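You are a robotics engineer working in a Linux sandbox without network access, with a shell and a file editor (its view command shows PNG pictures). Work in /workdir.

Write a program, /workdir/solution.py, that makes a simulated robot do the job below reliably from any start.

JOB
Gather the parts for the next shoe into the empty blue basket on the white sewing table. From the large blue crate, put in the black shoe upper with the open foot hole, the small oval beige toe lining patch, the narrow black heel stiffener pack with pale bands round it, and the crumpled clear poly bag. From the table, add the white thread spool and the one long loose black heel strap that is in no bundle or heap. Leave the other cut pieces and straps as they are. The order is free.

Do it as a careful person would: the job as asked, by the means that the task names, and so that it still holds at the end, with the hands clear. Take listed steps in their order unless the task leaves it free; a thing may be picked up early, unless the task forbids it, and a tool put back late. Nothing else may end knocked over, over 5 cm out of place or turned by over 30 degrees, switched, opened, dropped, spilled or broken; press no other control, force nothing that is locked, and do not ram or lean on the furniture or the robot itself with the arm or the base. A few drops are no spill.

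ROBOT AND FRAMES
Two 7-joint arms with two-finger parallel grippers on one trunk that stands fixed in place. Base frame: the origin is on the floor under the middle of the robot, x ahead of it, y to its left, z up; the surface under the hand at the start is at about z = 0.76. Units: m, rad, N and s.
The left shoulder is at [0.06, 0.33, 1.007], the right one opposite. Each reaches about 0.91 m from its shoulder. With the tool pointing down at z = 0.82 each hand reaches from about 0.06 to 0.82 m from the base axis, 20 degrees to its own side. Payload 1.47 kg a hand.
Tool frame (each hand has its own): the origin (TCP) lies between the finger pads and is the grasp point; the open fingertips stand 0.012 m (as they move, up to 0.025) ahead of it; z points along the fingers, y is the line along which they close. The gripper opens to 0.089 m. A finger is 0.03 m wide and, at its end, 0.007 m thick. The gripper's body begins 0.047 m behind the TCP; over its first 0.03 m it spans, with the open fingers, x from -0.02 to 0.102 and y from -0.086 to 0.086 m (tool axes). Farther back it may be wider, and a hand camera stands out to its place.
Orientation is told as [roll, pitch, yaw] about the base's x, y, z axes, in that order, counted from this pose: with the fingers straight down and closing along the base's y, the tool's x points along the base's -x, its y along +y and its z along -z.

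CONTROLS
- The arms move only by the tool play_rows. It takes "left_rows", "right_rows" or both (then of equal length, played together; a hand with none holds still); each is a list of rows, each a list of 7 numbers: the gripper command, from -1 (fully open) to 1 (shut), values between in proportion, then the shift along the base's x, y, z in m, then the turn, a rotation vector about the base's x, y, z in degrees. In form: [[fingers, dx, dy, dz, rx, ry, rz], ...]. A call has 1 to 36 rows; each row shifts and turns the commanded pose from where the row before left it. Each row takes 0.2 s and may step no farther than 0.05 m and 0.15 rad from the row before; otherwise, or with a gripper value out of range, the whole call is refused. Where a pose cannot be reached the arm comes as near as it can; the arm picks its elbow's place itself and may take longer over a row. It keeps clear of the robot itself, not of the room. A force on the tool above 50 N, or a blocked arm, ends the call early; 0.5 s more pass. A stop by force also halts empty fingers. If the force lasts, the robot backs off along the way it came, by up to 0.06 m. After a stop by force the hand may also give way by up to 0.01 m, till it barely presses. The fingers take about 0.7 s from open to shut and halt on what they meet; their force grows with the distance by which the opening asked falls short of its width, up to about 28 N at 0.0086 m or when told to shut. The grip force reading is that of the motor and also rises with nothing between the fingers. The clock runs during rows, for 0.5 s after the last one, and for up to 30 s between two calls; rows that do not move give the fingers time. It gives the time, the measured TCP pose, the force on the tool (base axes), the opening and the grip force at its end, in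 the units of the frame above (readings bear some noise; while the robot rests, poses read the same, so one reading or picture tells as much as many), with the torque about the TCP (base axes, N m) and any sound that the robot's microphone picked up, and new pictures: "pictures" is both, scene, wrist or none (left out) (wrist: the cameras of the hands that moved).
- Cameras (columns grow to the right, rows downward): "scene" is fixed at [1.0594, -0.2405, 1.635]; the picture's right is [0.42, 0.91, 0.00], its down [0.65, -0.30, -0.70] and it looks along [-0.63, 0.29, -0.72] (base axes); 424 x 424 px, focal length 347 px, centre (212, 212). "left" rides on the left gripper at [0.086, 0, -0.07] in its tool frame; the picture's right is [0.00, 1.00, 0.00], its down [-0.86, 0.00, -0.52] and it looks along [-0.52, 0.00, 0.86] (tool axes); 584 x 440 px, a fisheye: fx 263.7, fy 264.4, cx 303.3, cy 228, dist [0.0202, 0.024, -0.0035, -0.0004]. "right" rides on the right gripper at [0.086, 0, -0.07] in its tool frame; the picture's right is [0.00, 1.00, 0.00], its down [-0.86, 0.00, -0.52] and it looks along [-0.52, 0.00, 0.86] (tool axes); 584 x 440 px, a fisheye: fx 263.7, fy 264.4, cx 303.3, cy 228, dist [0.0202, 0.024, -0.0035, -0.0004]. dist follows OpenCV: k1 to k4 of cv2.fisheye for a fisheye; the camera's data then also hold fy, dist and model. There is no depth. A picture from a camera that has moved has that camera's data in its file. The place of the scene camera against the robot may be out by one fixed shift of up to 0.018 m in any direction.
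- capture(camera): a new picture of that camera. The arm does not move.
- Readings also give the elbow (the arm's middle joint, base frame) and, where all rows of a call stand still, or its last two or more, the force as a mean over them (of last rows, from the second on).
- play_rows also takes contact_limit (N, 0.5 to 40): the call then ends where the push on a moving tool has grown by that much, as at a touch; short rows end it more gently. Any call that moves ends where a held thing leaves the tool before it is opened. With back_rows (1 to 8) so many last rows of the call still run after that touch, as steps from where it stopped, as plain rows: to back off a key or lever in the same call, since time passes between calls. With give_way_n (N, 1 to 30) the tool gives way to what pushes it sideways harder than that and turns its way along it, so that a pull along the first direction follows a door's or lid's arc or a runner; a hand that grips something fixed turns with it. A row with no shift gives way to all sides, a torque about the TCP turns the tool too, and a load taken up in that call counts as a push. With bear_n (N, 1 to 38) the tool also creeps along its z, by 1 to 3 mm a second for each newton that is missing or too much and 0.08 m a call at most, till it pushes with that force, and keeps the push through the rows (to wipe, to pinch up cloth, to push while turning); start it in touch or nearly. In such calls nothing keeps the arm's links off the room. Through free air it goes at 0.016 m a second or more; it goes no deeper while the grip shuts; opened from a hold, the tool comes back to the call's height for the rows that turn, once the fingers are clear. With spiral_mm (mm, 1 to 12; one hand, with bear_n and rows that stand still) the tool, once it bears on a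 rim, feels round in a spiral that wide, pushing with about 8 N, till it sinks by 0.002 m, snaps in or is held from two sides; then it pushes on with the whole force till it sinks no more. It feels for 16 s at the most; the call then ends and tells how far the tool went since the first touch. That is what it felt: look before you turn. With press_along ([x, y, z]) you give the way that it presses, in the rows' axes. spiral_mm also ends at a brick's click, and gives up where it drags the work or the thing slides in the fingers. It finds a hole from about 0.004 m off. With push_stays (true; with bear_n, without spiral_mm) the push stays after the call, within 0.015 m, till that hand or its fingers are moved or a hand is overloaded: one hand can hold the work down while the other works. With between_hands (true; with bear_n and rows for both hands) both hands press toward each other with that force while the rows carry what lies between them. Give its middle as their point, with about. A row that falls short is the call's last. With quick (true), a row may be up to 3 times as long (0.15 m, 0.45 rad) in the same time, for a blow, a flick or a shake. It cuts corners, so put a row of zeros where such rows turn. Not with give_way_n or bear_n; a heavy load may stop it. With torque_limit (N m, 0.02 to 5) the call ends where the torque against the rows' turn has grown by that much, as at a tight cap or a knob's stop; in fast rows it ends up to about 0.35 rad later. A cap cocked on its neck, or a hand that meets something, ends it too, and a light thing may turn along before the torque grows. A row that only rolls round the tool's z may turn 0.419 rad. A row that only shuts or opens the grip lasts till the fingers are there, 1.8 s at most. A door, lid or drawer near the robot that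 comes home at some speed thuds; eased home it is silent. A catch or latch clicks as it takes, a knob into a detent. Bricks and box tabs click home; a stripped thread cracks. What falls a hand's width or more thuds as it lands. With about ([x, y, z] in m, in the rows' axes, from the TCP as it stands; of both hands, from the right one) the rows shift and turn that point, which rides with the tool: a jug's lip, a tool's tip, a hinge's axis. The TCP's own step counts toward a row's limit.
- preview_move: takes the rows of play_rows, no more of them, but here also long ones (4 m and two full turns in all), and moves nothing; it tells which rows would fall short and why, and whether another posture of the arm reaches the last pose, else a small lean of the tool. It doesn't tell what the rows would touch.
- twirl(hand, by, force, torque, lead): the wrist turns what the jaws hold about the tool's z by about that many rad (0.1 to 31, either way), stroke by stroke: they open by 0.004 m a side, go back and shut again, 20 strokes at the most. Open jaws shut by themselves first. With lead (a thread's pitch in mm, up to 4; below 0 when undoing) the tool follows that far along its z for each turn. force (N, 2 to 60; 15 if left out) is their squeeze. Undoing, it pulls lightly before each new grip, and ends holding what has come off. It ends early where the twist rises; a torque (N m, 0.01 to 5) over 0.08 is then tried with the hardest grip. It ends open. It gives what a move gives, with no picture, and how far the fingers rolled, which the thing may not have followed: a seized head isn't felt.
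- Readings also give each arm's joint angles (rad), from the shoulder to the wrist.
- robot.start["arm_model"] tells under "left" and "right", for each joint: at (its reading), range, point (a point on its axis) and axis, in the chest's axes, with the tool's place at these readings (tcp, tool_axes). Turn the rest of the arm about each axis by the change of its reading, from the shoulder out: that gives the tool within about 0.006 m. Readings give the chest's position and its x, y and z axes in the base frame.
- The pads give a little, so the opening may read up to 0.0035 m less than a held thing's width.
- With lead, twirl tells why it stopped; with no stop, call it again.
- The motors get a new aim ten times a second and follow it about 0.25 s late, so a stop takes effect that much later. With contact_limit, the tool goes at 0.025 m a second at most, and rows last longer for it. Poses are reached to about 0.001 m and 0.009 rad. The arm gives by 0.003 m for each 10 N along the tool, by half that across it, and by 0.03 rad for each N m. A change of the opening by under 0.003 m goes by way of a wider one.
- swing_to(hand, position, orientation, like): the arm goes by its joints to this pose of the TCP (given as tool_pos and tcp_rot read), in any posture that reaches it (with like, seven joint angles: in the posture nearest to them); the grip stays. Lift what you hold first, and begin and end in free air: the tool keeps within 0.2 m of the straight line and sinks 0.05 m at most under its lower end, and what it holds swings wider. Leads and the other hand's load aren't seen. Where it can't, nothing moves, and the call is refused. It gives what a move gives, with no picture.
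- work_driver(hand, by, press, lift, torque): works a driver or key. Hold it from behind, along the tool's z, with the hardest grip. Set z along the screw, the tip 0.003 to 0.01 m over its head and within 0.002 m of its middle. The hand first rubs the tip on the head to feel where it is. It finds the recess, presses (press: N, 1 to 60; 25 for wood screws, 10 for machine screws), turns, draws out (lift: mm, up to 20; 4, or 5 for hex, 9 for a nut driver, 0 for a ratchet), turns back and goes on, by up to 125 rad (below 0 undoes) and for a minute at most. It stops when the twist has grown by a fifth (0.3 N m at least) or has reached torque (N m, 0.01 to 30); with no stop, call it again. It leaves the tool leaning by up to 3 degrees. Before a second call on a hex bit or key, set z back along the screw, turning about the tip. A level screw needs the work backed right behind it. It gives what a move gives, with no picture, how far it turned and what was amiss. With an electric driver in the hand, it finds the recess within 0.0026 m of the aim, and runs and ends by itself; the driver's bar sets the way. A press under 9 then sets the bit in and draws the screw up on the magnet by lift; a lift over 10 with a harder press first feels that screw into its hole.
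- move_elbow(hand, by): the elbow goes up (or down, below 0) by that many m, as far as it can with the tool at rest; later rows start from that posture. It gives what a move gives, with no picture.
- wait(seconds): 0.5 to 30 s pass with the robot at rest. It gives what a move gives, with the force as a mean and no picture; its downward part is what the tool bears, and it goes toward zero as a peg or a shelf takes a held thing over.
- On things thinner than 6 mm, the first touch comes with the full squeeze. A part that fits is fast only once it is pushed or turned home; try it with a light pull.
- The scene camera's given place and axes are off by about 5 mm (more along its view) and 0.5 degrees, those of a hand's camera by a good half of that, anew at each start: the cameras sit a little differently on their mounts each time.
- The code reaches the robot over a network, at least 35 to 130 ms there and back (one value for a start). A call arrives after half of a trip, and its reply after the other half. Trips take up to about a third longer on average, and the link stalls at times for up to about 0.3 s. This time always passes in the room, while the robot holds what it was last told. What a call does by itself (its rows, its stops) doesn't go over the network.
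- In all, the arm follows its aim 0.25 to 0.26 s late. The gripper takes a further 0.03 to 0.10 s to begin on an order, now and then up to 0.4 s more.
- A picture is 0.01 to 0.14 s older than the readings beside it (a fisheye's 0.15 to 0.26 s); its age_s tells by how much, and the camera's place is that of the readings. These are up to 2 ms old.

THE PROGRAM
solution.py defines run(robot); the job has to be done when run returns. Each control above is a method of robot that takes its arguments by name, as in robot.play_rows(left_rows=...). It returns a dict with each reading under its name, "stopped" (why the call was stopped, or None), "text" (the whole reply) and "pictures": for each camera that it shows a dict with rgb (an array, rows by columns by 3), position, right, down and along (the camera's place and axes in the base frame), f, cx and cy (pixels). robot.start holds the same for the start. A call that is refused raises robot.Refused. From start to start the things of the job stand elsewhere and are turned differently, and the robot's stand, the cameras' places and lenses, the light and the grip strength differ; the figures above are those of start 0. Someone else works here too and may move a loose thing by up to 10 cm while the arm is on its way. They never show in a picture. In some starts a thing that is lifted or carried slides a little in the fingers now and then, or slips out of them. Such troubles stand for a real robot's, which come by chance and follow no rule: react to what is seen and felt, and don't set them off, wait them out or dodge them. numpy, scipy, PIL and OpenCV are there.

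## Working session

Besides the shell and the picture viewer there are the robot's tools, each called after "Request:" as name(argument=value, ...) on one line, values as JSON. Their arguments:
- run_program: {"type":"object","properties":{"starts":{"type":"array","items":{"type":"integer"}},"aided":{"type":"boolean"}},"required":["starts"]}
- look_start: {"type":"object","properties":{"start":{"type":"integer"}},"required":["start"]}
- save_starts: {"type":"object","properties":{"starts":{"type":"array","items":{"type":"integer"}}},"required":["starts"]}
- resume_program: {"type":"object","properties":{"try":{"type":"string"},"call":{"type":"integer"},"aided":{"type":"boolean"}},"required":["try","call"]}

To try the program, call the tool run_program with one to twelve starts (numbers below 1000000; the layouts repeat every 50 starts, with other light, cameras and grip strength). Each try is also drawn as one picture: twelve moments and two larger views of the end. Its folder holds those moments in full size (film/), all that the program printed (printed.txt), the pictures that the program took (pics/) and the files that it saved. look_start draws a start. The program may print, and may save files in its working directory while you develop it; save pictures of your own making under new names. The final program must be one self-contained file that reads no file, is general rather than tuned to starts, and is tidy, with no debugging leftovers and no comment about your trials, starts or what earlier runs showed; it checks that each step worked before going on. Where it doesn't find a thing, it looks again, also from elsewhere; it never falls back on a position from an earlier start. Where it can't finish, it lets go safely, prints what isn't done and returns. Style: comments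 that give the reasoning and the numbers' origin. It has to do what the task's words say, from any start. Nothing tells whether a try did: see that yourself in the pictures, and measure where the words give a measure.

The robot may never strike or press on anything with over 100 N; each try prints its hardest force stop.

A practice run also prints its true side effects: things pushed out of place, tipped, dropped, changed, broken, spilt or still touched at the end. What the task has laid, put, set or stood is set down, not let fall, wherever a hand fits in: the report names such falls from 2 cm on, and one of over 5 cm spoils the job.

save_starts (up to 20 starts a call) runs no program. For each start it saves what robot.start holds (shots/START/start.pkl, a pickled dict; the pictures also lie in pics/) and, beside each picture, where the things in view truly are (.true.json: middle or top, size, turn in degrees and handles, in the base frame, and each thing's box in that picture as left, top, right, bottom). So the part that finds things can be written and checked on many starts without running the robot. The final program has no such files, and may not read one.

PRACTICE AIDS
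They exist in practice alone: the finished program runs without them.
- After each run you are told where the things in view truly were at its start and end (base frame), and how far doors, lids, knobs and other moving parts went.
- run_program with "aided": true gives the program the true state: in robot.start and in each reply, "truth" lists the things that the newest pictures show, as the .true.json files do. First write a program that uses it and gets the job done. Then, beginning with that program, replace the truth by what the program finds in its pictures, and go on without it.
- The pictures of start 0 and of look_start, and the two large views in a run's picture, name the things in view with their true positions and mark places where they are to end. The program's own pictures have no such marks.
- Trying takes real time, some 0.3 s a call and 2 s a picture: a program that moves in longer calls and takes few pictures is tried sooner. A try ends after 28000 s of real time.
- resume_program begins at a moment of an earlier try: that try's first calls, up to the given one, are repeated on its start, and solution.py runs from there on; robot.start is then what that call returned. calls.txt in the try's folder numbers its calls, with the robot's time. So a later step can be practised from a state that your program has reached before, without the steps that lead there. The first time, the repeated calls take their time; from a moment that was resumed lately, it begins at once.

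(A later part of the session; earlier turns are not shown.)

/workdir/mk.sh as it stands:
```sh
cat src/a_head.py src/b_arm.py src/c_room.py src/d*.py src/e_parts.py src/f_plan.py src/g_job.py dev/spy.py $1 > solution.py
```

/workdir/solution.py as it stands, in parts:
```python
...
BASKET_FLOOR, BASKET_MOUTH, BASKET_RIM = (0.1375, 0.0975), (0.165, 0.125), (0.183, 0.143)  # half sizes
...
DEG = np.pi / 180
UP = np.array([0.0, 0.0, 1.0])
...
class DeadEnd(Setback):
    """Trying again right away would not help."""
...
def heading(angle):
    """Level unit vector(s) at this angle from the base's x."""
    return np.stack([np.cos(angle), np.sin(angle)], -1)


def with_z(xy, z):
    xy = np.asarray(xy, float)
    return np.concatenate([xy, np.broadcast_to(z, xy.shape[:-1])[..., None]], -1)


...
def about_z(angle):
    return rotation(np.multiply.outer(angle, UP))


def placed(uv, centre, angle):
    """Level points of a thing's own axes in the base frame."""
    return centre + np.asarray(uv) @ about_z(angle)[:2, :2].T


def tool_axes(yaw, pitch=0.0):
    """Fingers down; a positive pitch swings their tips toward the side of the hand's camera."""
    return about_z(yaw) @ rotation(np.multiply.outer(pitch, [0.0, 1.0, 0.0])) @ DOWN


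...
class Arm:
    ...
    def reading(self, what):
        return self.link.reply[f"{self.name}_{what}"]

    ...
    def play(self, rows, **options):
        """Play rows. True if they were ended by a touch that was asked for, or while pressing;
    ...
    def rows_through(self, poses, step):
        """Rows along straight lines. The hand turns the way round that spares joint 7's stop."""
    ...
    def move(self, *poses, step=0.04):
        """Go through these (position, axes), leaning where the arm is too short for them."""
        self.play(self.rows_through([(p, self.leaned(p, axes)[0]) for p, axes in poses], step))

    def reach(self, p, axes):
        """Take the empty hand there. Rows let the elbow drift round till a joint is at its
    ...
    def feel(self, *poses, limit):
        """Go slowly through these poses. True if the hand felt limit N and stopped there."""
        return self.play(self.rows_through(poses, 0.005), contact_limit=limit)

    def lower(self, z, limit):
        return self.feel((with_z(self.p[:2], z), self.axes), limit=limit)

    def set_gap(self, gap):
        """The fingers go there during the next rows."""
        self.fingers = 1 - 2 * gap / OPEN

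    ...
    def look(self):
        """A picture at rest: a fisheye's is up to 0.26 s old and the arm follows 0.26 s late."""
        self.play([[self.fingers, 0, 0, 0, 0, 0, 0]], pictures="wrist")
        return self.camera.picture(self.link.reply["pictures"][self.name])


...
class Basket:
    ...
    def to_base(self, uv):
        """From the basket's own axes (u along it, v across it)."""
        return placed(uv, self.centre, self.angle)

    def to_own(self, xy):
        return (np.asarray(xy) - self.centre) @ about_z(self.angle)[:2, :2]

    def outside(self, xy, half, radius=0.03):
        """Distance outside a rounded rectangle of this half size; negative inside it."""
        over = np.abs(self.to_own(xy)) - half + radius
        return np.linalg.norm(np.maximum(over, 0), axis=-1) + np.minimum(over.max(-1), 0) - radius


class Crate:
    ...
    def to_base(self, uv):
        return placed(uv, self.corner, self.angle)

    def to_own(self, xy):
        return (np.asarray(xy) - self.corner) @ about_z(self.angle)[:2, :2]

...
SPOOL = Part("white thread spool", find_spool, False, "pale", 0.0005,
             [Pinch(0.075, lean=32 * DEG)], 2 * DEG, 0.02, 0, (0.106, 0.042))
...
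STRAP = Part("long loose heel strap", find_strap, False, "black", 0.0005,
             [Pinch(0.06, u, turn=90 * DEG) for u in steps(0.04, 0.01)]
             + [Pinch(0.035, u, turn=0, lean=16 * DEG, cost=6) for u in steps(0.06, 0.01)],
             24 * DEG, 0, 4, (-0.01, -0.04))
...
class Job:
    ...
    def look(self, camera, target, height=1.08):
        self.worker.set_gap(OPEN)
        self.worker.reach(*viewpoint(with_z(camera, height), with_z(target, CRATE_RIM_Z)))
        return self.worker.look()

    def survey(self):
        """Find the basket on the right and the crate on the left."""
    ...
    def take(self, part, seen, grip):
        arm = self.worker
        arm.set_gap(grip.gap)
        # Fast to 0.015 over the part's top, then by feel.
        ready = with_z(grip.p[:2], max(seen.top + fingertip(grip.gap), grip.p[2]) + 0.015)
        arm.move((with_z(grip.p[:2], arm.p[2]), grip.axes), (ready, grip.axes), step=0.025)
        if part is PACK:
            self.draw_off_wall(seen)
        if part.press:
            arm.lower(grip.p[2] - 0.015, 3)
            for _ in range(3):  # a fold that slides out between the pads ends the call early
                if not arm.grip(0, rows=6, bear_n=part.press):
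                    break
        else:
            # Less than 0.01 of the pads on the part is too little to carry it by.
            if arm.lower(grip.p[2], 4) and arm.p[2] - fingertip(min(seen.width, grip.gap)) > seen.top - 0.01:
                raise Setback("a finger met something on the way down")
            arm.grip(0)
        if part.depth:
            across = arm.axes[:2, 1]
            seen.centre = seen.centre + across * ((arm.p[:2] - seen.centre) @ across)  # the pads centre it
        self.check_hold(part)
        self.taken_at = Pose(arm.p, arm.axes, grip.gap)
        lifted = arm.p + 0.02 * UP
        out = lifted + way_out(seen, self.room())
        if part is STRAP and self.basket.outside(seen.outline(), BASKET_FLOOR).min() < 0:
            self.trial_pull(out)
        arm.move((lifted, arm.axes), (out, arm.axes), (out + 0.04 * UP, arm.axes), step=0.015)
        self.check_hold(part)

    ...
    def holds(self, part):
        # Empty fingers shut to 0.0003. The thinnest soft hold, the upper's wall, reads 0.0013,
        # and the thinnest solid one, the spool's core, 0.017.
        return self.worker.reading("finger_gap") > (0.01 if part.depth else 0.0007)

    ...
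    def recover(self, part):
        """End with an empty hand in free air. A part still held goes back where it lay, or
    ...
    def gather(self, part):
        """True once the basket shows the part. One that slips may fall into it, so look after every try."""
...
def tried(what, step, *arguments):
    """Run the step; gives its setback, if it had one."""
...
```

```bash
cd /workdir; cat > dev/exp4.py <<'E'


def strap_state(arm,tag):
    arm.look();s=TRUTH[STRAP.name];b=TRUTH['blue basket'];B=Basket(b['centre'][:2],b['yaw']*DEG)
    print(tag,'end',B.to_own(np.array(s['corners'])[2:,:2]).round(4).tolist(),[c[2] for c in s['corners']],'basket',b['centre'],b['yaw'],b['tilt'],'gap',arm.reading('finger_gap'))
def trial_pull(self,toward):
    arm,other,B=self.worker,self.watcher,self.basket
    own=B.to_own(arm.p[:2]);sign=np.sign(own[0]);away=heading(B.angle)*sign
    foot=B.to_base((-sign*(BASKET_FLOOR[0]-0.022),np.clip(own[1],-0.03,0.03)))
    ax=tool_axes(np.arctan2(away[1],away[0])+np.pi)
    other.set_gap(0.05);other.reach(with_z(foot,0.9),ax);other.move((with_z(foot,0.81),ax));other.lower(0.792,3)
    print('holder',other.name,other.p,other.reading('force'))
    anchor=B.to_base((sign*BASKET_FLOOR[0],own[1]))
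    def pull(direction,limit,length=0.05):
        f0=np.array(arm.reading('force'))
        r=arm.feel((arm.p+length*direction,arm.axes),limit=limit)
        print('  pull',direction.round(2),limit,r,arm.p,arm.reading('force'),other.reading('force'),arm.reading('finger_gap'),(arm.link.reply['stopped'] or '')[:70])
        return r
    arm.move((arm.p+0.008*UP,arm.axes))
    r=pull(with_z(away,0.),8,0.07);strap_state(arm,'straight')
    if not r: return
    for i,a in enumerate([30,-30,30,-30,30,-30,0]):
        R=np.linalg.norm(arm.p[:2]-anchor)-0.006
        d=placed(away,0,a*DEG)
        arm.move((with_z(anchor+(R-0.003)*(arm.p[:2]-anchor)/(R+0.006),arm.p[2]),arm.axes),(with_z(anchor+(R-0.003)*d,arm.p[2]),arm.axes),step=0.02)
        r=pull(with_z(d,0.),8 if i<2 else 12)
        if i%2: strap_state(arm,'side %d'%a)
        if not r or not self.holds(STRAP): break
    strap_state(arm,'end')
    raise DeadEnd('stop')
Job.trial_pull=trial_pull
def do(self):
    self.survey()
    for _ in range(3):
        s=tried('x',self.fetch,STRAP)
        if s is None or isinstance(s,DeadEnd): break
        self.recover(STRAP)
Job.do=do
E
sh mk.sh dev/exp4.py; python3 -c "import ast;ast.parse(open('solution.py').read())"
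```

```text
(no output)
```

Request:
run_program(starts=[45,3], aided=true)

```text
start 45: the program ran to its end; ended at 92 s after 50 calls; force stops 0; side effects: none; picture: runs/047_start45/film.png
truly, at the start (base frame, m): shoe upper middle [0.586, 0.453, 0.674]; blue basket middle [0.442, -0.036, 0.813], turned -5.0 degrees; toe lining patch middle [0.698, 0.244, 0.719]; black heel stiffener pack middle [0.729, 0.247, 0.689], turned -90.0 degrees; empty poly bag middle [0.83, 0.33, 0.676]; white thread spool middle [0.774, 0.026, 0.786], turned 66.0 degrees; long loose heel strap middle [0.66, -0.006, 0.762]
truly, at the end (base frame, m): shoe upper middle [0.586, 0.453, 0.674]; blue basket middle [0.446, -0.012, 0.813], turned 0.0 degrees; toe lining patch middle [0.698, 0.244, 0.719]; black heel stiffener pack middle [0.729, 0.247, 0.689], turned -90.0 degrees; empty poly bag middle [0.83, 0.33, 0.676]; white thread spool middle [0.774, 0.026, 0.786], turned 66.0 degrees; long loose heel strap middle [0.657, -0.013, 0.765]; pink-lined heel strap middle [0.785, -0.053, 0.776]; pink-lined heel strap middle [0.782, -0.051, 0.773]; pink-lined heel strap middle [0.782, -0.069, 0.778]; pink-lined heel strap middle [0.782, -0.055, 0.77]; banded heel strap middle [0.783, -0.051, 0.767]; pink-lined heel strap middle [0.785, -0.066, 0.773]; banded heel strap middle [0.793, -0.065, 0.776]; pink-lined heel strap middle [0.779, -0.053, 0.762]; pink-lined heel strap middle [0.792, -0.081, 0.778]
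truly, parts that move: pre-tension knob turns from -60 (shut) to 60 (open) degrees: 0 at the start, 0 to 0 on the way, 0 at the end; thread tension knob turns from -60 (shut) to 60 (open) degrees: 0 at the start, 0 to 0 on the way, 0 at the end; presser lifter turns from 0 (shut) to 60 (open) degrees: -0 at the start, -0 to -0 on the way, -0 at the end; stitch length dial turns from -60 (shut) to 60 (open) degrees: 0 at the start, 0 to 0 on the way, 0 at the end
holder right [0.3312 0.0045 0.792 ] [0.0, 0.2, -0.7]
x: a pose was out of reach
x: it met the basket's rim
x: no arm can take it from there to the basket
Not seen in the basket: white thread spool, long loose heel strap, toe lining patch, shoe upper, black heel stiffener pack, empty poly bag
wall 249

start 3: the program ran to its end; ended at 112 s after 60 calls; force stops 0; side effects: none; picture: runs/047_start3/film.png
truly, at the start (base frame, m): shoe upper middle [0.586, 0.404, 0.674]; blue basket middle [0.464, -0.059, 0.813], turned -3.0 degrees; toe lining patch middle [0.698, 0.194, 0.719]; black heel stiffener pack middle [0.729, 0.197, 0.689], turned -90.0 degrees; empty poly bag middle [0.83, 0.28, 0.676]; white thread spool middle [0.766, -0.023, 0.786], turned -13.0 degrees; long loose heel strap middle [0.666, -0.054, 0.762]
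truly, at the end (base frame, m): shoe upper middle [0.586, 0.404, 0.674]; blue basket middle [0.461, -0.05, 0.813], turned -2.0 degrees; toe lining patch middle [0.698, 0.194, 0.719]; black heel stiffener pack middle [0.729, 0.197, 0.689], turned -90.0 degrees; empty poly bag middle [0.83, 0.28, 0.676]; white thread spool middle [0.802, -0.047, 0.779], turned -98.0 degrees; long loose heel strap middle [0.66, -0.018, 0.765]; pink-lined heel strap middle [0.785, -0.103, 0.776]; pink-lined heel strap middle [0.782, -0.101, 0.773]; pink-lined heel strap middle [0.782, -0.119, 0.778]; pink-lined heel strap middle [0.782, -0.104, 0.77]; banded heel strap middle [0.783, -0.101, 0.767]; pink-lined heel strap middle [0.785, -0.116, 0.773]; banded heel strap middle [0.793, -0.115, 0.776]; pink-lined heel strap middle [0.779, -0.102, 0.762]; pink-lined heel strap middle [0.792, -0.131, 0.778]
truly, parts that move: pre-tension knob turns from -60 (shut) to 60 (open) degrees: 0 at the start, 0 to 0 on the way, 0 at the end; thread tension knob turns from -60 (shut) to 60 (open) degrees: 0 at the start, 0 to 0 on the way, 0 at the end; presser lifter turns from 0 (shut) to 60 (open) degrees: -0 at the start, -0 to -0 on the way, -0 at the end
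holder left [ 0.3503 -0.0213  0.792 ] [1.0, 0.1, -0.7]
x: a pose was out of reach
holder left [ 0.3502 -0.0241  0.792 ] [-0.1, -0.3, -0.1]
  pull [ 1.   -0.06  0.  ] 8 True [ 0.7552 -0.0466  0.7892] [-2.8, -0.5, 0.1] [2.3, 0.6, -0.9] 0.0063 stopped in row 8 (right hand): the force on the tool changed by as muc
straight end [[0.1265, 0.0164], [0.1271, 0.0004]] [0.766, 0.761, 0.767, 0.771] basket [0.483, -0.056, 0.813] -2.0 0 gap 0.0063
x: a pose was out of reach
long loose heel strap: stopped in row 9 (right hand): the held thing left the tool; the commanded pose is now the measured one
x: no arm can take it from there to the basket
Not seen in the basket: white thread spool, long loose heel strap, toe lining patch, shoe upper, black heel stiffener pack, empty poly bag
wall 286
```

```bash
cd /workdir; for s in 45 3; do echo ==== $s; sed -n '/== approach/,$p' runs/047_start$s/log.txt | cut -c1-250 | head -48; done
```

```text
==== 45
== approach close long loose heel strap
== search search long loose heel strap
9 20.5 swin l 0  [0.3732 0.1727 1.0804] [ -0.   0. 153.] F [-0.2, -0.1, 0.1] gap 0.0888 0.0 q [ 0.4 -0.4  0.   2.1  0.   1.4 -0. ] 
10 23.3 swin l 0  [0.674  0.022  0.9994] [ -0.  10. 179.] F [-0.2, -0.6, 0.5] gap 0.0888 0.1 q [ 0.5  0.7 -0.1  1.1 -0.   1.3  0.5] 
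11 24.1 play l 1  [0.6741 0.0221 0.9955] [ -0.  10. 179.] F [0.0, -0.9, 0.1] gap 0.0888 0.0 q [ 0.5  0.7 -0.1  1.1 -0.   1.3  0.5] 
12 24.9 play l 1 {'pictures': 'wrist'} [0.6742 0.0222 0.9954] [ -0.  10. 179.] F [-0.6, 0.5, -0.1] gap 0.0888 0.0 q [ 0.5  0.7 -0.1  1.1 -0.   1.3  0.5] 
   FIND long loose heel strap (array([ 0.659 , -0.0042]), -175, 0.161, 0.02, 0.76, False) {} true {'centre': [0.66, -0.006, 0.762], 'top_z': 0.765}
13 26.2 swin l 0  [0.7202 0.0022 1.0006] [   6.   17. -173.] F [0.6, 0.2, -0.1] gap 0.0888 0.1 q [ 0.5  0.8 -0.1  0.9 -0.   1.2  0.6] 
14 27.8 play l 4  [0.7196 0.0016 0.8729] [   1.   10. -175.] F [0.4, 0.2, 0.6] gap 0.0888 0.0 q [ 0.5  1.  -0.1  0.9 -0.   1.1  0.6] 
15 28.6 play l 1 {'pictures': 'wrist'} [0.7196 0.0016 0.8729] [   1.   10. -175.] F [-0.3, -0.3, 0.4] gap 0.0888 0.2 q [ 0.5  1.  -0.1  0.9 -0.   1.1  0.6] 
   FIND long loose heel strap (array([ 0.6597, -0.0042]), -175, 0.161, 0.02, 0.76, False) {} true {'centre': [0.66, -0.006, 0.762], 'top_z': 0.765}
16 31.0 play l 4  [0.7216 0.0004 0.8027] [   0.    8. -175.] F [-0.2, -0.3, 0.6] gap 0.0349 0.1 q [ 0.5  1.1 -0.1  0.8 -0.   1.1  0.6] 
17 32.9 play l 7 {'contact_limit': 3} [0.7208 0.0006 0.7865] [   0.    8. -175.] F [-0.5, 0.4, 0.3] gap 0.0349 0.6 q [ 0.5  1.1 -0.1  0.8 -0.   1.1  0.6] stopped in row 6 (left hand): the force on the tool changed by as much as was asked; the c
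18 35.5 play l 6 {'bear_n': 4} [0.7209 0.0004 0.7868] [   0.    8. -175.] F [-0.1, 1.1, 3.5] gap 0.0067 27.8 q [ 0.5  1.1 -0.1  0.8 -0.   1.1  0.6] 
19 37.7 swin r 0  [0.3303 0.005  0.9997] [ -0.   0. 175.] F [0.3, -0.4, -0.6] gap 0.0889 0.1 q [-0.5 -0.5  1.2  2.1  0.5  1.3  0.6] 
20 39.0 play r 3  [0.3329 0.003  0.9004] [  0.  -0. 175.] F [0.1, 0.8, 0.4] gap 0.0503 0.0 q [-0.7 -0.5  1.4  2.3  0.6  1.   0.5] 
21 40.2 play r 3  [0.3333 0.0039 0.8105] [  0.  -0. 175.] F [0.4, 0.3, -0.4] gap 0.0503 0.1 q [-1.  -0.5  1.8  2.3  0.7  0.8  0.5] 
22 41.6 play r 4 {'contact_limit': 3} [0.3314 0.0039 0.7914] [  0.   0. 175.] F [0.0, 0.2, -0.7] gap 0.0503 0.0 q [-1.  -0.5  1.9  2.3  0.8  0.8  0.4] 
23 42.5 play l 1  [0.7208 0.0006 0.7918] [   0.    8. -175.] F [-0.1, 1.1, 0.6] gap 0.0014 28.2 q [ 0.5  1.1 -0.1  0.8 -0.   1.1  0.6] 
24 44.6 play l 14 {'contact_limit': 8} [ 0.7359 -0.0016  0.792 ] [   0.    8. -175.] F [-0.9, -0.1, 2.1] gap 0.0014 27.9 q [ 0.5  1.3 -0.1  0.4 -0.   1.2  0.6] 
   SHORT left hand out of reach, approached as far as the arm can: row 4 (row 4: the arm is stretched; short by 0.005 m and 0.0 rad)
== recover recover long loose heel strap
25 45.7 play l 27 {'contact_limit': 4} [ 0.7369 -0.0019  0.7919] [   0.    8. -175.] F [-0.6, -0.3, 1.7] gap 0.0013 28.1 q [ 0.5  1.4 -0.1  0.4  0.   1.3  0.6] stopped in row 2 (left hand): the force on the tool changed by as much as was asked; the c
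26 47.6 play l 4  [ 0.7364 -0.0013  0.7908] [   0.    8. -175.] F [0.5, 0.8, 0.5] gap 0.0604 0.1 q [ 0.5  1.4 -0.1  0.4  0.   1.3  0.6] 
27 50.2 play l 9  [ 0.7355 -0.0004  0.9992] [   6.   18. -174.] F [0.1, 1.5, 1.1] gap 0.0604 0.0 q [ 0.5  0.8 -0.1  0.9 -0.   1.1  0.6] 
== approach close long loose heel strap
== search search long loose heel strap
28 52.0 swin l 0  [0.6745 0.022  0.9994] [ -0.  10. 180.] F [0.0, 0.2, 0.2] gap 0.0604 0.1 q [ 0.5  0.7 -0.1  1.1 -0.   1.3  0.5] 
29 54.1 play l 1  [0.674  0.0207 0.9953] [ -0.  10. 180.] F [-0.5, 0.0, 0.0] gap 0.089 0.0 q [ 0.5  0.7 -0.1  1.1 -0.   1.3  0.5] 
30 54.9 play l 1 {'pictures': 'wrist'} [0.6741 0.0208 0.9951] [ -0.  10. 180.] F [0.5, 0.8, 0.6] gap 0.089 0.1 q [ 0.5  0.7 -0.1  1.1 -0.   1.3  0.5] 
   FIND long loose heel strap (array([ 0.6728, -0.0013]), 178, 0.161, 0.02, 0.76, False) {} true {'centre': [0.674, -0.003, 0.762], 'top_z': 0.765}
31 56.3 swin l 0  [ 0.7146 -0.0026  0.9997] [  3.  15. 178.] F [-0.7, 0.6, 0.2] gap 0.089 0.1 q [ 0.5  0.8 -0.1  0.8 -0.   1.2  0.5] 
32 58.5 play l 4  [ 0.7144 -0.0022  0.8739] [  1.  10. 178.] F [-0.4, -0.3, 0.3] gap 0.089 0.1 q [ 0.5  1.  -0.1  0.9 -0.   1.1  0.5] 
33 60.0 play l 1 {'pictures': 'wrist'} [ 0.7145 -0.0021  0.8739] [  1.  10. 178.] F [0.3, -0.4, 1.1] gap 0.089 0.0 q [ 0.5  1.  -0.1  0.9 -0.   1.1  0.5] 
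   FIND long loose heel strap (array([ 0.6715, -0.002 ]), 177, 0.161, 0.02, 0.76, False) {} true {'centre': [0.674, -0.003, 0.762], 'top_z': 0.765}
34 61.8 play l 4  [ 0.7136 -0.0026  0.8015] [  0.   8. 177.] F [-1.0, 0.5, -0.5] gap 0.0352 0.1 q [ 0.5  1.1 -0.   0.9 -0.   1.   0.4] 
35 63.6 play l 7 {'contact_limit': 3} [ 0.713  -0.0038  0.7866] [  0.   8. 177.] F [-1.8, 0.1, -0.6] gap 0.0352 0.7 q [ 0.5  1.1 -0.   0.9 -0.   1.   0.4] stopped in row 6 (left hand): the force on the tool changed by as much as was asked; the c
36 66.2 play l 6 {'bear_n': 4} [ 0.7136 -0.0044  0.7878] [  0.   8. 177.] F [-1.6, 0.7, 4.0] gap 0.0018 28.2 q [ 0.5  1.1 -0.   0.9 -0.   1.   0.4] 
37 68.7 play l 9  [ 0.752  -0.0192  0.8394] [  5.  17. 178.] F [-19.6, 2.7, 1.2] gap 0.0018 27.4 q [ 0.5  1.1 -0.   0.9 -0.   0.9  0.4] 
38 72.7 play l 14  [ 0.4375 -0.0671  1.059 ] [  1.  10. 175.] F [11.3, -0.9, 20.0] gap 0.0018 27.6 q [ 0.8  0.1  0.   1.7 -0.1  1.2  0.8] 
== basket_has_moved watch
39 73.5 play r 1 {'pictures': 'wrist'} [0.3293 0.0062 0.7986] [ -0.   0. 174.] F [-11.2, -3.9, 20.4] gap 0.0533 8.3 q [-1.  -0.5  1.9  2.3  0.8  0.8  0.4] 
   BASKET [ 0.4432 -0.0366] 174.4 {} true {'centre': [0.386, -0.031, 0.899], 'yaw': -14.0, 'tilt': 45} {'black': 0.0, 'beige': 0.0, 'pale': 0.0}
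40 75.6 play l 36 {'contact_limit': 4} [ 0.4396 -0.0699  1.061 ] [  1.  11. 174.] F [4.2, -1.4, 5.5] gap 0.0018 28.1 q [-0.1  0.2  1.1  1.7 -0.4  1.3  1. ] stopped in row 1 (left hand): the force on the tool changed by as much as was asked; the c
== basket_has_moved watch
41 76.9 play r 1 {'pictures': 'wrist'} [0.3286 0.0075 0.8001] [  0.  -0. 174.] F [-3.1, -0.3, 5.2] gap 0.0514 2.0 q [-1.  -0.5  1.9  2.3  0.8  0.8  0.4] 
   BASKET [ 0.4432 -0.0366] 174.4 {} true {'centre': [0.387, -0.031, 0.898], 'yaw': -14.0, 'tilt': 44} {'black': 0.0, 'beige': 0.0, 'pale': 0.0}
== recover recover long loose heel strap
==== 3
== approach close long loose heel strap
== search search long loose heel strap
9 20.1 swin l 0  [0.3605 0.1506 1.0805] [ -0.   0. 149.] F [0.1, -0.4, 0.2] gap 0.0887 0.0 q [ 0.5 -0.4  0.   2.1  0.   1.4  0. ] 
10 22.3 swin l 0  [ 0.6656 -0.0311  1.0009] [ -0.  10. 178.] F [0.0, 0.2, 1.0] gap 0.0887 0.0 q [ 0.6  0.8  0.   0.8 -0.1  1.4  0.6] 
11 23.1 play l 1  [ 0.6655 -0.0311  0.9957] [ -0.  11. 179.] F [0.0, -0.2, 0.2] gap 0.0887 0.1 q [ 0.6  0.8  0.   0.9 -0.1  1.3  0.6] 
12 23.9 play l 1 {'pictures': 'wrist'} [ 0.6656 -0.0312  0.9956] [ -0.  11. 179.] F [0.2, 0.1, -0.3] gap 0.0887 0.1 q [ 0.6  0.8  0.   0.9 -0.1  1.3  0.6] 
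   FIND long loose heel strap (array([ 0.6648, -0.0526]), -174, 0.161, 0.02, 0.76, False) {} true {'centre': [0.666, -0.054, 0.762], 'top_z': 0.767}
13 26.4 swin l 0  [0.3605 0.151  1.0799] [  0.   0. 149.] F [-1.1, -0.4, 0.0] gap 0.0887 0.1 q [ 0.5 -0.4 -0.   2.1  0.   1.4 -0. ] 
14 28.9 swin l 0  [0.3337 0.3453 1.2353] [ -0. -31. -72.] F [0.3, 0.0, -0.3] gap 0.0887 0.2 q [-0.5 -0.6 -0.1  1.9  0.5  1.9  1.5] 
15 31.5 swin r 0  [ 0.3825 -0.1938  1.0797] [   0.    0. -157.] F [0.2, 1.0, 0.1] gap 0.0889 0.1 q [ 0.4 -0.4  0.   2.1  0.   1.4 -0. ] 
16 33.7 swin r 0  [ 0.7358 -0.0446  1.0009] [  -2.   16. -174.] F [0.9, -0.8, 0.1] gap 0.0889 0.0 q [ 0.4  0.8  0.   0.9 -0.1  1.2  0.3] 
17 35.2 play r 4  [ 0.7335 -0.0437  0.8735] [   0.    8. -173.] F [1.1, -0.3, -0.2] gap 0.0889 0.0 q [ 0.4  1.   0.   0.8 -0.1  1.2  0.3] 
18 36.0 play r 1 {'pictures': 'wrist'} [ 0.7335 -0.0437  0.8737] [   0.    8. -173.] F [-0.5, 0.1, 0.8] gap 0.0889 0.0 q [ 0.4  1.   0.   0.8 -0.1  1.2  0.3] 
   FIND long loose heel strap (array([ 0.6659, -0.0533]), -173, 0.161, 0.02, 0.76, False) {} true {'centre': [0.666, -0.054, 0.762], 'top_z': 0.767}
19 37.6 play r 4  [ 0.7379 -0.0381  0.8181] [  -1.    9. -173.] F [-0.9, 4.9, 14.3] gap 0.0376 3.8 q [ 0.4  1.   0.   0.9 -0.1  1.   0.3] 
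20 39.4 play r 7 {'contact_limit': 3} [ 0.7375 -0.0446  0.7865] [   0.    8. -173.] F [0.0, -0.5, 0.9] gap 0.0351 0.0 q [ 0.4  1.1  0.   0.9 -0.1  1.   0.3] stopped in row 6 (right hand): the force on the tool changed by as much as was asked; the 
21 41.8 play r 6 {'bear_n': 4} [ 0.7379 -0.0441  0.7872] [  -0.    8. -173.] F [-0.4, -0.4, 3.1] gap 0.0175 27.6 q [ 0.4  1.1  0.   0.9 -0.1  1.   0.3] 
22 44.4 swin l 0  [0.2824 0.0595 1.0802] [  0.  -0. 129.] F [-0.1, -0.7, -0.3] gap 0.0887 0.1 q [ 0.9 -0.4  0.   2.1  0.   1.4 -0. ] 
23 46.1 swin l 0  [ 0.3503 -0.0214  0.9998] [  0.  -0. 177.] F [-0.1, 0.4, 0.2] gap 0.0887 0.1 q [ 0.8 -0.1  0.1  2.   0.   1.2  0.8] 
24 47.3 play l 3  [ 0.3499 -0.0238  0.8993] [  0.  -0. 177.] F [0.0, -0.1, -0.2] gap 0.0502 0.1 q [0.8 0.  0.1 2.2 0.  0.9 0.8] 
25 48.5 play l 3  [ 0.3488 -0.0217  0.8089] [  0.  -0. 177.] F [0.1, -0.3, 0.4] gap 0.0502 0.1 q [ 0.8  0.2  0.1  2.3 -0.   0.6  0.8] 
26 49.9 play l 4 {'contact_limit': 3} [ 0.3489 -0.0213  0.7916] [  0.  -0. 177.] F [1.0, 0.1, -0.7] gap 0.0502 0.0 q [ 0.8  0.2  0.1  2.3 -0.   0.6  0.8] 
27 50.8 play r 1  [ 0.7365 -0.044   0.7907] [   0.    8. -173.] F [0.2, 0.1, -0.1] gap 0.0175 27.9 q [ 0.4  1.1  0.   0.9 -0.1  1.   0.3] 
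28 52.8 play r 14 {'contact_limit': 8} [ 0.7619 -0.0475  0.7914] [   0.    8. -173.] F [-0.5, -0.1, 0.1] gap 0.0175 27.9 q [ 0.4  1.3  0.   0.4 -0.   1.2  0.3] 
   SHORT right hand out of reach, approached as far as the arm can: row 6 (row 6: the arm is stretched; short by 0.005 m and 0.0 rad)
== recover recover long loose heel strap
29 54.0 play r 27 {'contact_limit': 4} [ 0.7622 -0.0474  0.7871] [   0.    8. -173.] F [-0.1, 0.1, 1.1] gap 0.0175 27.6 q [ 0.4  1.3  0.   0.5 -0.   1.2  0.3] stopped in row 3 (right hand): the force on the tool changed by as much as was asked; the 
30 55.8 play r 4  [ 0.7626 -0.0473  0.7866] [   0.    8. -173.] F [0.3, -0.1, 0.3] gap 0.06 0.0 q [ 0.4  1.4  0.   0.4 -0.1  1.2  0.3] 
31 58.3 play r 9  [ 0.7633 -0.0453  0.999 ] [  -3.   20. -174.] F [-0.1, -0.5, 0.5] gap 0.06 0.1 q [ 0.4  0.9  0.   0.8 -0.1  1.1  0.3] 
== approach close long loose heel strap
== search search long loose heel strap
32 60.0 swin r 0  [ 0.6657 -0.0314  1.0001] [  0.  10. 179.] F [0.2, 0.0, -0.2] gap 0.06 0.1 q [ 0.9  0.7 -0.7  1.1  0.4  1.3  0.3] 
33 61.3 play r 1  [ 0.6658 -0.0313  0.996 ] [  0.  10. 179.] F [0.3, -0.4, -0.1] gap 0.0887 0.0 q [ 0.9  0.7 -0.7  1.1  0.4  1.3  0.3] 
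34 62.1 play r 1 {'pictures': 'wrist'} [ 0.6659 -0.0312  0.9962] [  0.  10. 179.] F [0.8, -0.1, -0.1] gap 0.0887 0.1 q [ 0.9  0.7 -0.7  1.1  0.4  1.3  0.3] 
   FIND long loose heel strap (array([ 0.6663, -0.0543]), -173, 0.161, 0.02, 0.76, False) {} true {'centre': [0.666, -0.054, 0.762], 'top_z': 0.767}
35 63.9 swin r 0  [ 0.737  -0.0453  0.9996] [  -2.   16. -173.] F [0.0, -0.5, -0.5] gap 0.0887 0.0 q [ 0.4  0.8 -0.   0.9 -0.   1.2  0.3] 
36 65.5 play r 4  [ 0.7383 -0.0464  0.871 ] [  -0.    8. -173.] F [0.6, 0.2, -0.5] gap 0.0887 0.1 q [ 0.4  1.  -0.   0.8 -0.   1.2  0.3] 
37 66.2 play r 1 {'pictures': 'wrist'} [ 0.7385 -0.0463  0.8715] [  -0.    8. -173.] F [0.1, 0.0, 0.5] gap 0.0887 0.0 q [ 0.4  1.  -0.   0.8 -0.   1.2  0.3] 
   FIND long loose heel strap (array([ 0.6667, -0.0538]), -173, 0.161, 0.02, 0.76, False) {} true {'centre': [0.666, -0.054, 0.762], 'top_z': 0.767}
38 68.6 play r 4  [ 0.7291 -0.0464  0.8032] [  -0.    8. -173.] F [0.4, 0.0, 0.4] gap 0.0354 0.0 q [ 0.4  1.  -0.   1.  -0.   1.   0.3] 
39 70.4 play r 7 {'contact_limit': 3} [ 0.728  -0.0467  0.7864] [  -0.    8. -173.] F [-0.4, -0.8, 1.1] gap 0.0354 0.5 q [ 0.4  1.  -0.   1.  -0.   0.9  0.3] stopped in row 6 (right hand): the force on the tool changed by as much as was asked; the 
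40 73.2 play r 6 {'bear_n': 4} [ 0.7284 -0.0464  0.7868] [   0.    8. -173.] F [-1.9, -1.2, 3.8] gap 0.0066 28.2 q [ 0.4  1.  -0.   1.  -0.   1.   0.3] 
41 75.1 play l 6  [ 0.3474 -0.0198  1.0015] [  0.  -0. 177.] F [-0.7, 0.3, 0.0] gap 0.0502 0.1 q [ 0.8 -0.1  0.1  2.   0.   1.2  0.8] 
42 75.9 swin l 0  [ 0.3503 -0.0239  0.9997] [  0.  -0. 177.] F [-0.3, -0.4, 0.2] gap 0.0502 0.1 q [ 0.8 -0.1  0.1  2.   0.   1.2  0.8] 
43 77.1 play l 3  [ 0.3492 -0.0246  0.8993] [  0.  -0. 177.] F [0.6, -0.8, 0.4] gap 0.0502 0.1 q [ 0.8  0.   0.1  2.2 -0.   0.9  0.8] 
44 78.3 play l 3  [ 0.3499 -0.0261  0.8097] [  0.  -0. 177.] F [0.0, -0.1, 0.3] gap 0.0502 0.0 q [ 0.9  0.2  0.   2.3 -0.   0.7  0.8] 
45 79.7 play l 4 {'contact_limit': 3} [ 0.3499 -0.0247  0.7922] [  0.  -0. 177.] F [-0.1, -0.3, -0.1] gap 0.0502 0.1 q [ 0.9  0.3  0.   2.3 -0.   0.6  0.8] 
46 80.5 play r 1  [ 0.7285 -0.0468  0.7913] [  -0.    8. -173.] F [-0.8, 0.2, 0.2] gap 0.0063 28.4 q [ 0.4  1.  -0.   1.  -0.   1.   0.3] 
```

```bash
cd /workdir; cat > dev/exp4.py <<'E'


def strap_state(arm,tag):
    arm.look();s=TRUTH[STRAP.name];b=TRUTH['blue basket'];B=Basket(b['centre'][:2],b['yaw']*DEG)
    print(tag,'end',B.to_own(np.array(s['corners'])[2:,:2]).round(4).tolist(),[c[2] for c in s['corners']],'basket',b['centre'],b['yaw'],b['tilt'],'gap',arm.reading('finger_gap'))
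    return B,np.array(s['corners'])[2:,:2].mean(0)
def trial_pull(self,toward):
    arm,other,B=self.worker,self.watcher,self.basket
    own=B.to_own(arm.p[:2]);sign=np.sign(own[0]);away=heading(B.angle)*sign
    foot=B.to_base((-sign*(BASKET_FLOOR[0]-0.022),np.clip(own[1],-0.03,0.03)))
    ax=tool_axes(np.arctan2(away[1],away[0])+np.pi)
    other.set_gap(0.075);other.reach(with_z(foot,0.9),ax);other.move((with_z(foot,0.81),ax));other.lower(0.788,3)
    def pull(a,direction,limit,length=0.03):
        r=a.feel((a.p+length*direction,a.axes),limit=limit)
        print('  pull',direction.round(2),limit,r,a.p,arm.reading('force'),other.reading('force'),arm.reading('finger_gap'),(arm.link.reply['stopped'] or '')[:50])
        return r
    arm.move((arm.p+0.006*UP,arm.axes))
    arm.play(arm.rows_through([(arm.p-with_z(away,0.)*0.02,arm.axes)],0.01))
    pull(other,-with_z(away,0.),6,0.07)
    B,anchor=strap_state(other,'straight')
    for i,a in enumerate([35,-35,35,-35,50,-50,50,-50]):
        R=np.linalg.norm(arm.p[:2]-anchor);now=(arm.p[:2]-anchor)/R
        d=placed(away,0,a*DEG);mid=(now+d)/np.linalg.norm(now+d)
        axes=about_z(np.arctan2(now[0]*d[1]-now[1]*d[0],now@d))@arm.axes
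        try:
            arm.move((with_z(anchor+(R-0.004)*now,arm.p[2]),arm.axes),(with_z(anchor+(R-0.004)*d,arm.p[2]),axes),step=0.02)
            r=pull(arm,with_z(d,0.),8 if i<2 else 14)
        except Setback as e: print('   ',e)
        B,anchor=strap_state(other,'side %d'%a)
        if not self.holds(STRAP) or B.outside(anchor,BASKET_FLOOR)>0.012: break
    raise DeadEnd('stop')
Job.trial_pull=trial_pull
def do(self):
    self.survey()
    self.gather(SPOOL)
    tried('x',self.fetch,STRAP)
Job.do=do
E
sh mk.sh dev/exp4.py; sed -i 's/BASKET_FLOOR).min() < 0:/BASKET_FLOOR).min() < 0.015:/' solution.py; python3 -c "import ast;ast.parse(open('solution.py').read())"
```

```text
(no output)
```

Request:
run_program(starts=[45,3], aided=true)

```text
start 45: the program ran to its end; ended at 93 s after 52 calls; force stops 0; side effects: basket done is still touched; bundle1 strap is still touched; bundle1 strap is still touched; strap is still touched; picture: runs/048_start45/film.png
truly, at the start (base frame, m): shoe upper middle [0.586, 0.453, 0.674]; blue basket middle [0.442, -0.036, 0.813], turned -5.0 degrees; toe lining patch middle [0.698, 0.244, 0.719]; black heel stiffener pack middle [0.729, 0.247, 0.689], turned -90.0 degrees; empty poly bag middle [0.83, 0.33, 0.676]; white thread spool middle [0.774, 0.026, 0.786], turned 66.0 degrees; long loose heel strap middle [0.66, -0.006, 0.762]
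truly, at the end (base frame, m): shoe upper middle [0.586, 0.453, 0.674]; blue basket middle [0.41, -0.029, 0.813], turned -5.0 degrees; toe lining patch middle [0.698, 0.244, 0.719]; black heel stiffener pack middle [0.729, 0.247, 0.689], turned -90.0 degrees; empty poly bag middle [0.83, 0.33, 0.676]; white thread spool middle [0.522, 0.003, 0.79], turned 106.0 degrees; long loose heel strap middle [0.63, -0.056, 0.774]; strap snippet middle [0.696, -0.128, 0.761]; strap snippet middle [0.729, -0.039, 0.761]; pink-lined heel strap middle [0.782, -0.07, 0.778]; pink-lined heel strap middle [0.779, -0.053, 0.762]; pink-lined heel strap middle [0.782, -0.055, 0.77]; pink-lined heel strap middle [0.782, -0.052, 0.773]; pink-lined heel strap middle [0.786, -0.067, 0.773]; banded heel strap middle [0.783, -0.051, 0.767]; pink-lined heel strap middle [0.784, -0.053, 0.764]
truly, parts that move: pre-tension knob turns from -60 (shut) to 60 (open) degrees: 0 at the start, 0 to 0 on the way, 0 at the end; thread tension knob turns from -60 (shut) to 60 (open) degrees: 0 at the start, 0 to 0 on the way, 0 at the end; presser lifter turns from 0 (shut) to 60 (open) degrees: -0 at the start, -0 to -0 on the way, -0 at the end; stitch length dial turns from -60 (shut) to 60 (open) degrees: 0 at the start, 0 to 0 on the way, 0 at the end
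  pull [-1.   0.1 -0. ] 6 True [0.2826 0.0092 0.7893] [-3.5, 1.1, 3.1] [3.3, 0.4, 0.3] 0.0017 stopped in row 12 (right hand): the force on the t
straight end [[0.1439, 0.0463], [0.1404, 0.0419]] [0.761, 0.761, 0.787, 0.773] basket [0.407, -0.032, 0.813] -6.0 0 gap 0.0751
  pull [0.87 0.49 0.  ] 8 True [0.6963 0.0772 0.7885] [-2.4, 0.1, 1.4] [3.8, 0.8, 0.3] 0.0017 stopped in row 6 (left hand): the force on the too
side 35 end [[0.14, 0.0755], [0.14, 0.0755]] [0.761, 0.761, 0.766, 0.766] basket [0.412, -0.028, 0.813] -5.0 0 gap 0.0746
  pull [ 0.76 -0.65  0.  ] 8 False [ 0.6875 -0.0761  0.7885] [-1.2, 1.3, 2.1] [0.6, 0.9, -0.1] 0.0017 
side -35 end [[0.1421, 0.0054], [0.2965, -0.0152]] [0.761, 0.776, 0.776, 0.761] basket [0.41, -0.029, 0.813] -5.0 0 gap 0.0746
x: stop
Not seen in the basket: white thread spool, long loose heel strap, toe lining patch, shoe upper, black heel stiffener pack, empty poly bag
wall 240

start 3: the program ran to its end; ended at 97 s after 55 calls; force stops 0; side effects: strap is still touched; picture: runs/048_start3/film.png
truly, at the start (base frame, m): shoe upper middle [0.586, 0.404, 0.674]; blue basket middle [0.464, -0.059, 0.813], turned -3.0 degrees; toe lining patch middle [0.698, 0.194, 0.719]; black heel stiffener pack middle [0.729, 0.197, 0.689], turned -90.0 degrees; empty poly bag middle [0.83, 0.28, 0.676]; white thread spool middle [0.766, -0.023, 0.786], turned -13.0 degrees; long loose heel strap middle [0.666, -0.054, 0.762]
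truly, at the end (base frame, m): shoe upper middle [0.586, 0.404, 0.674]; blue basket middle [0.432, -0.058, 0.813], turned -3.0 degrees; toe lining patch middle [0.698, 0.194, 0.719]; black heel stiffener pack middle [0.729, 0.197, 0.689], turned -90.0 degrees; empty poly bag middle [0.83, 0.28, 0.676]; long loose heel strap middle [0.627, -0.029, 0.766]; strap snippet middle [0.729, -0.089, 0.761]; strap snippet middle [0.706, -0.114, 0.761]; pink-lined heel strap middle [0.782, -0.101, 0.773]; pink-lined heel strap middle [0.779, -0.102, 0.762]; banded heel strap middle [0.783, -0.101, 0.767]; pink-lined heel strap middle [0.782, -0.104, 0.77]; pink-lined heel strap middle [0.785, -0.103, 0.776]; pink-lined heel strap middle [0.784, -0.103, 0.764]; strap snippet middle [0.789, -0.073, 0.761]; pink-lined heel strap middle [0.782, -0.119, 0.778]
truly, parts that move: pre-tension knob turns from -60 (shut) to 60 (open) degrees: 0 at the start, 0 to 0 on the way, 0 at the end; thread tension knob turns from -60 (shut) to 60 (open) degrees: 0 at the start, 0 to 0 on the way, 0 at the end; presser lifter turns from 0 (shut) to 60 (open) degrees: -0 at the start, -0 to -0 on the way, -0 at the end; eye guard turns from 0 (shut) to 80 (open) degrees: 0 at the start, 0 to 0 on the way, 0 at the end
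  pull [-1.    0.06 -0.  ] 6 True [ 0.3077 -0.0202  0.7897] [-2.8, -0.3, 0.2] [2.4, -0.4, -0.6] 0.0063 stopped in row 11 (left hand): the force on the to
straight end [[0.1251, 0.0196], [0.126, 0.0026]] [0.765, 0.761, 0.766, 0.77] basket [0.433, -0.057, 0.813] -3.0 0 gap 0.075
  pull [0.85 0.52 0.  ] 8 False [0.7086 0.0385 0.7929] [-3.4, 0.1, 0.7] [1.6, 0.8, -0.8] 0.0011 
side 35 end [[0.1284, 0.0718], [0.1284, 0.0718]] [0.761, 0.762, 0.782, 0.782] basket [0.433, -0.057, 0.813] -3.0 0 gap 0.075
    stopped in row 10 (right hand): the held thing left the tool; the commanded pose is now the measured one
side -35 end [[0.1228, 0.0645], [0.2628, 0.0108]] [0.763, 0.77, 0.783, 0.762] basket [0.432, -0.058, 0.813] -3.0 0 gap 0.075
x: stop
Not seen in the basket: white thread spool, long loose heel strap, toe lining patch, shoe upper, black heel stiffener pack, empty poly bag
wall 225
```

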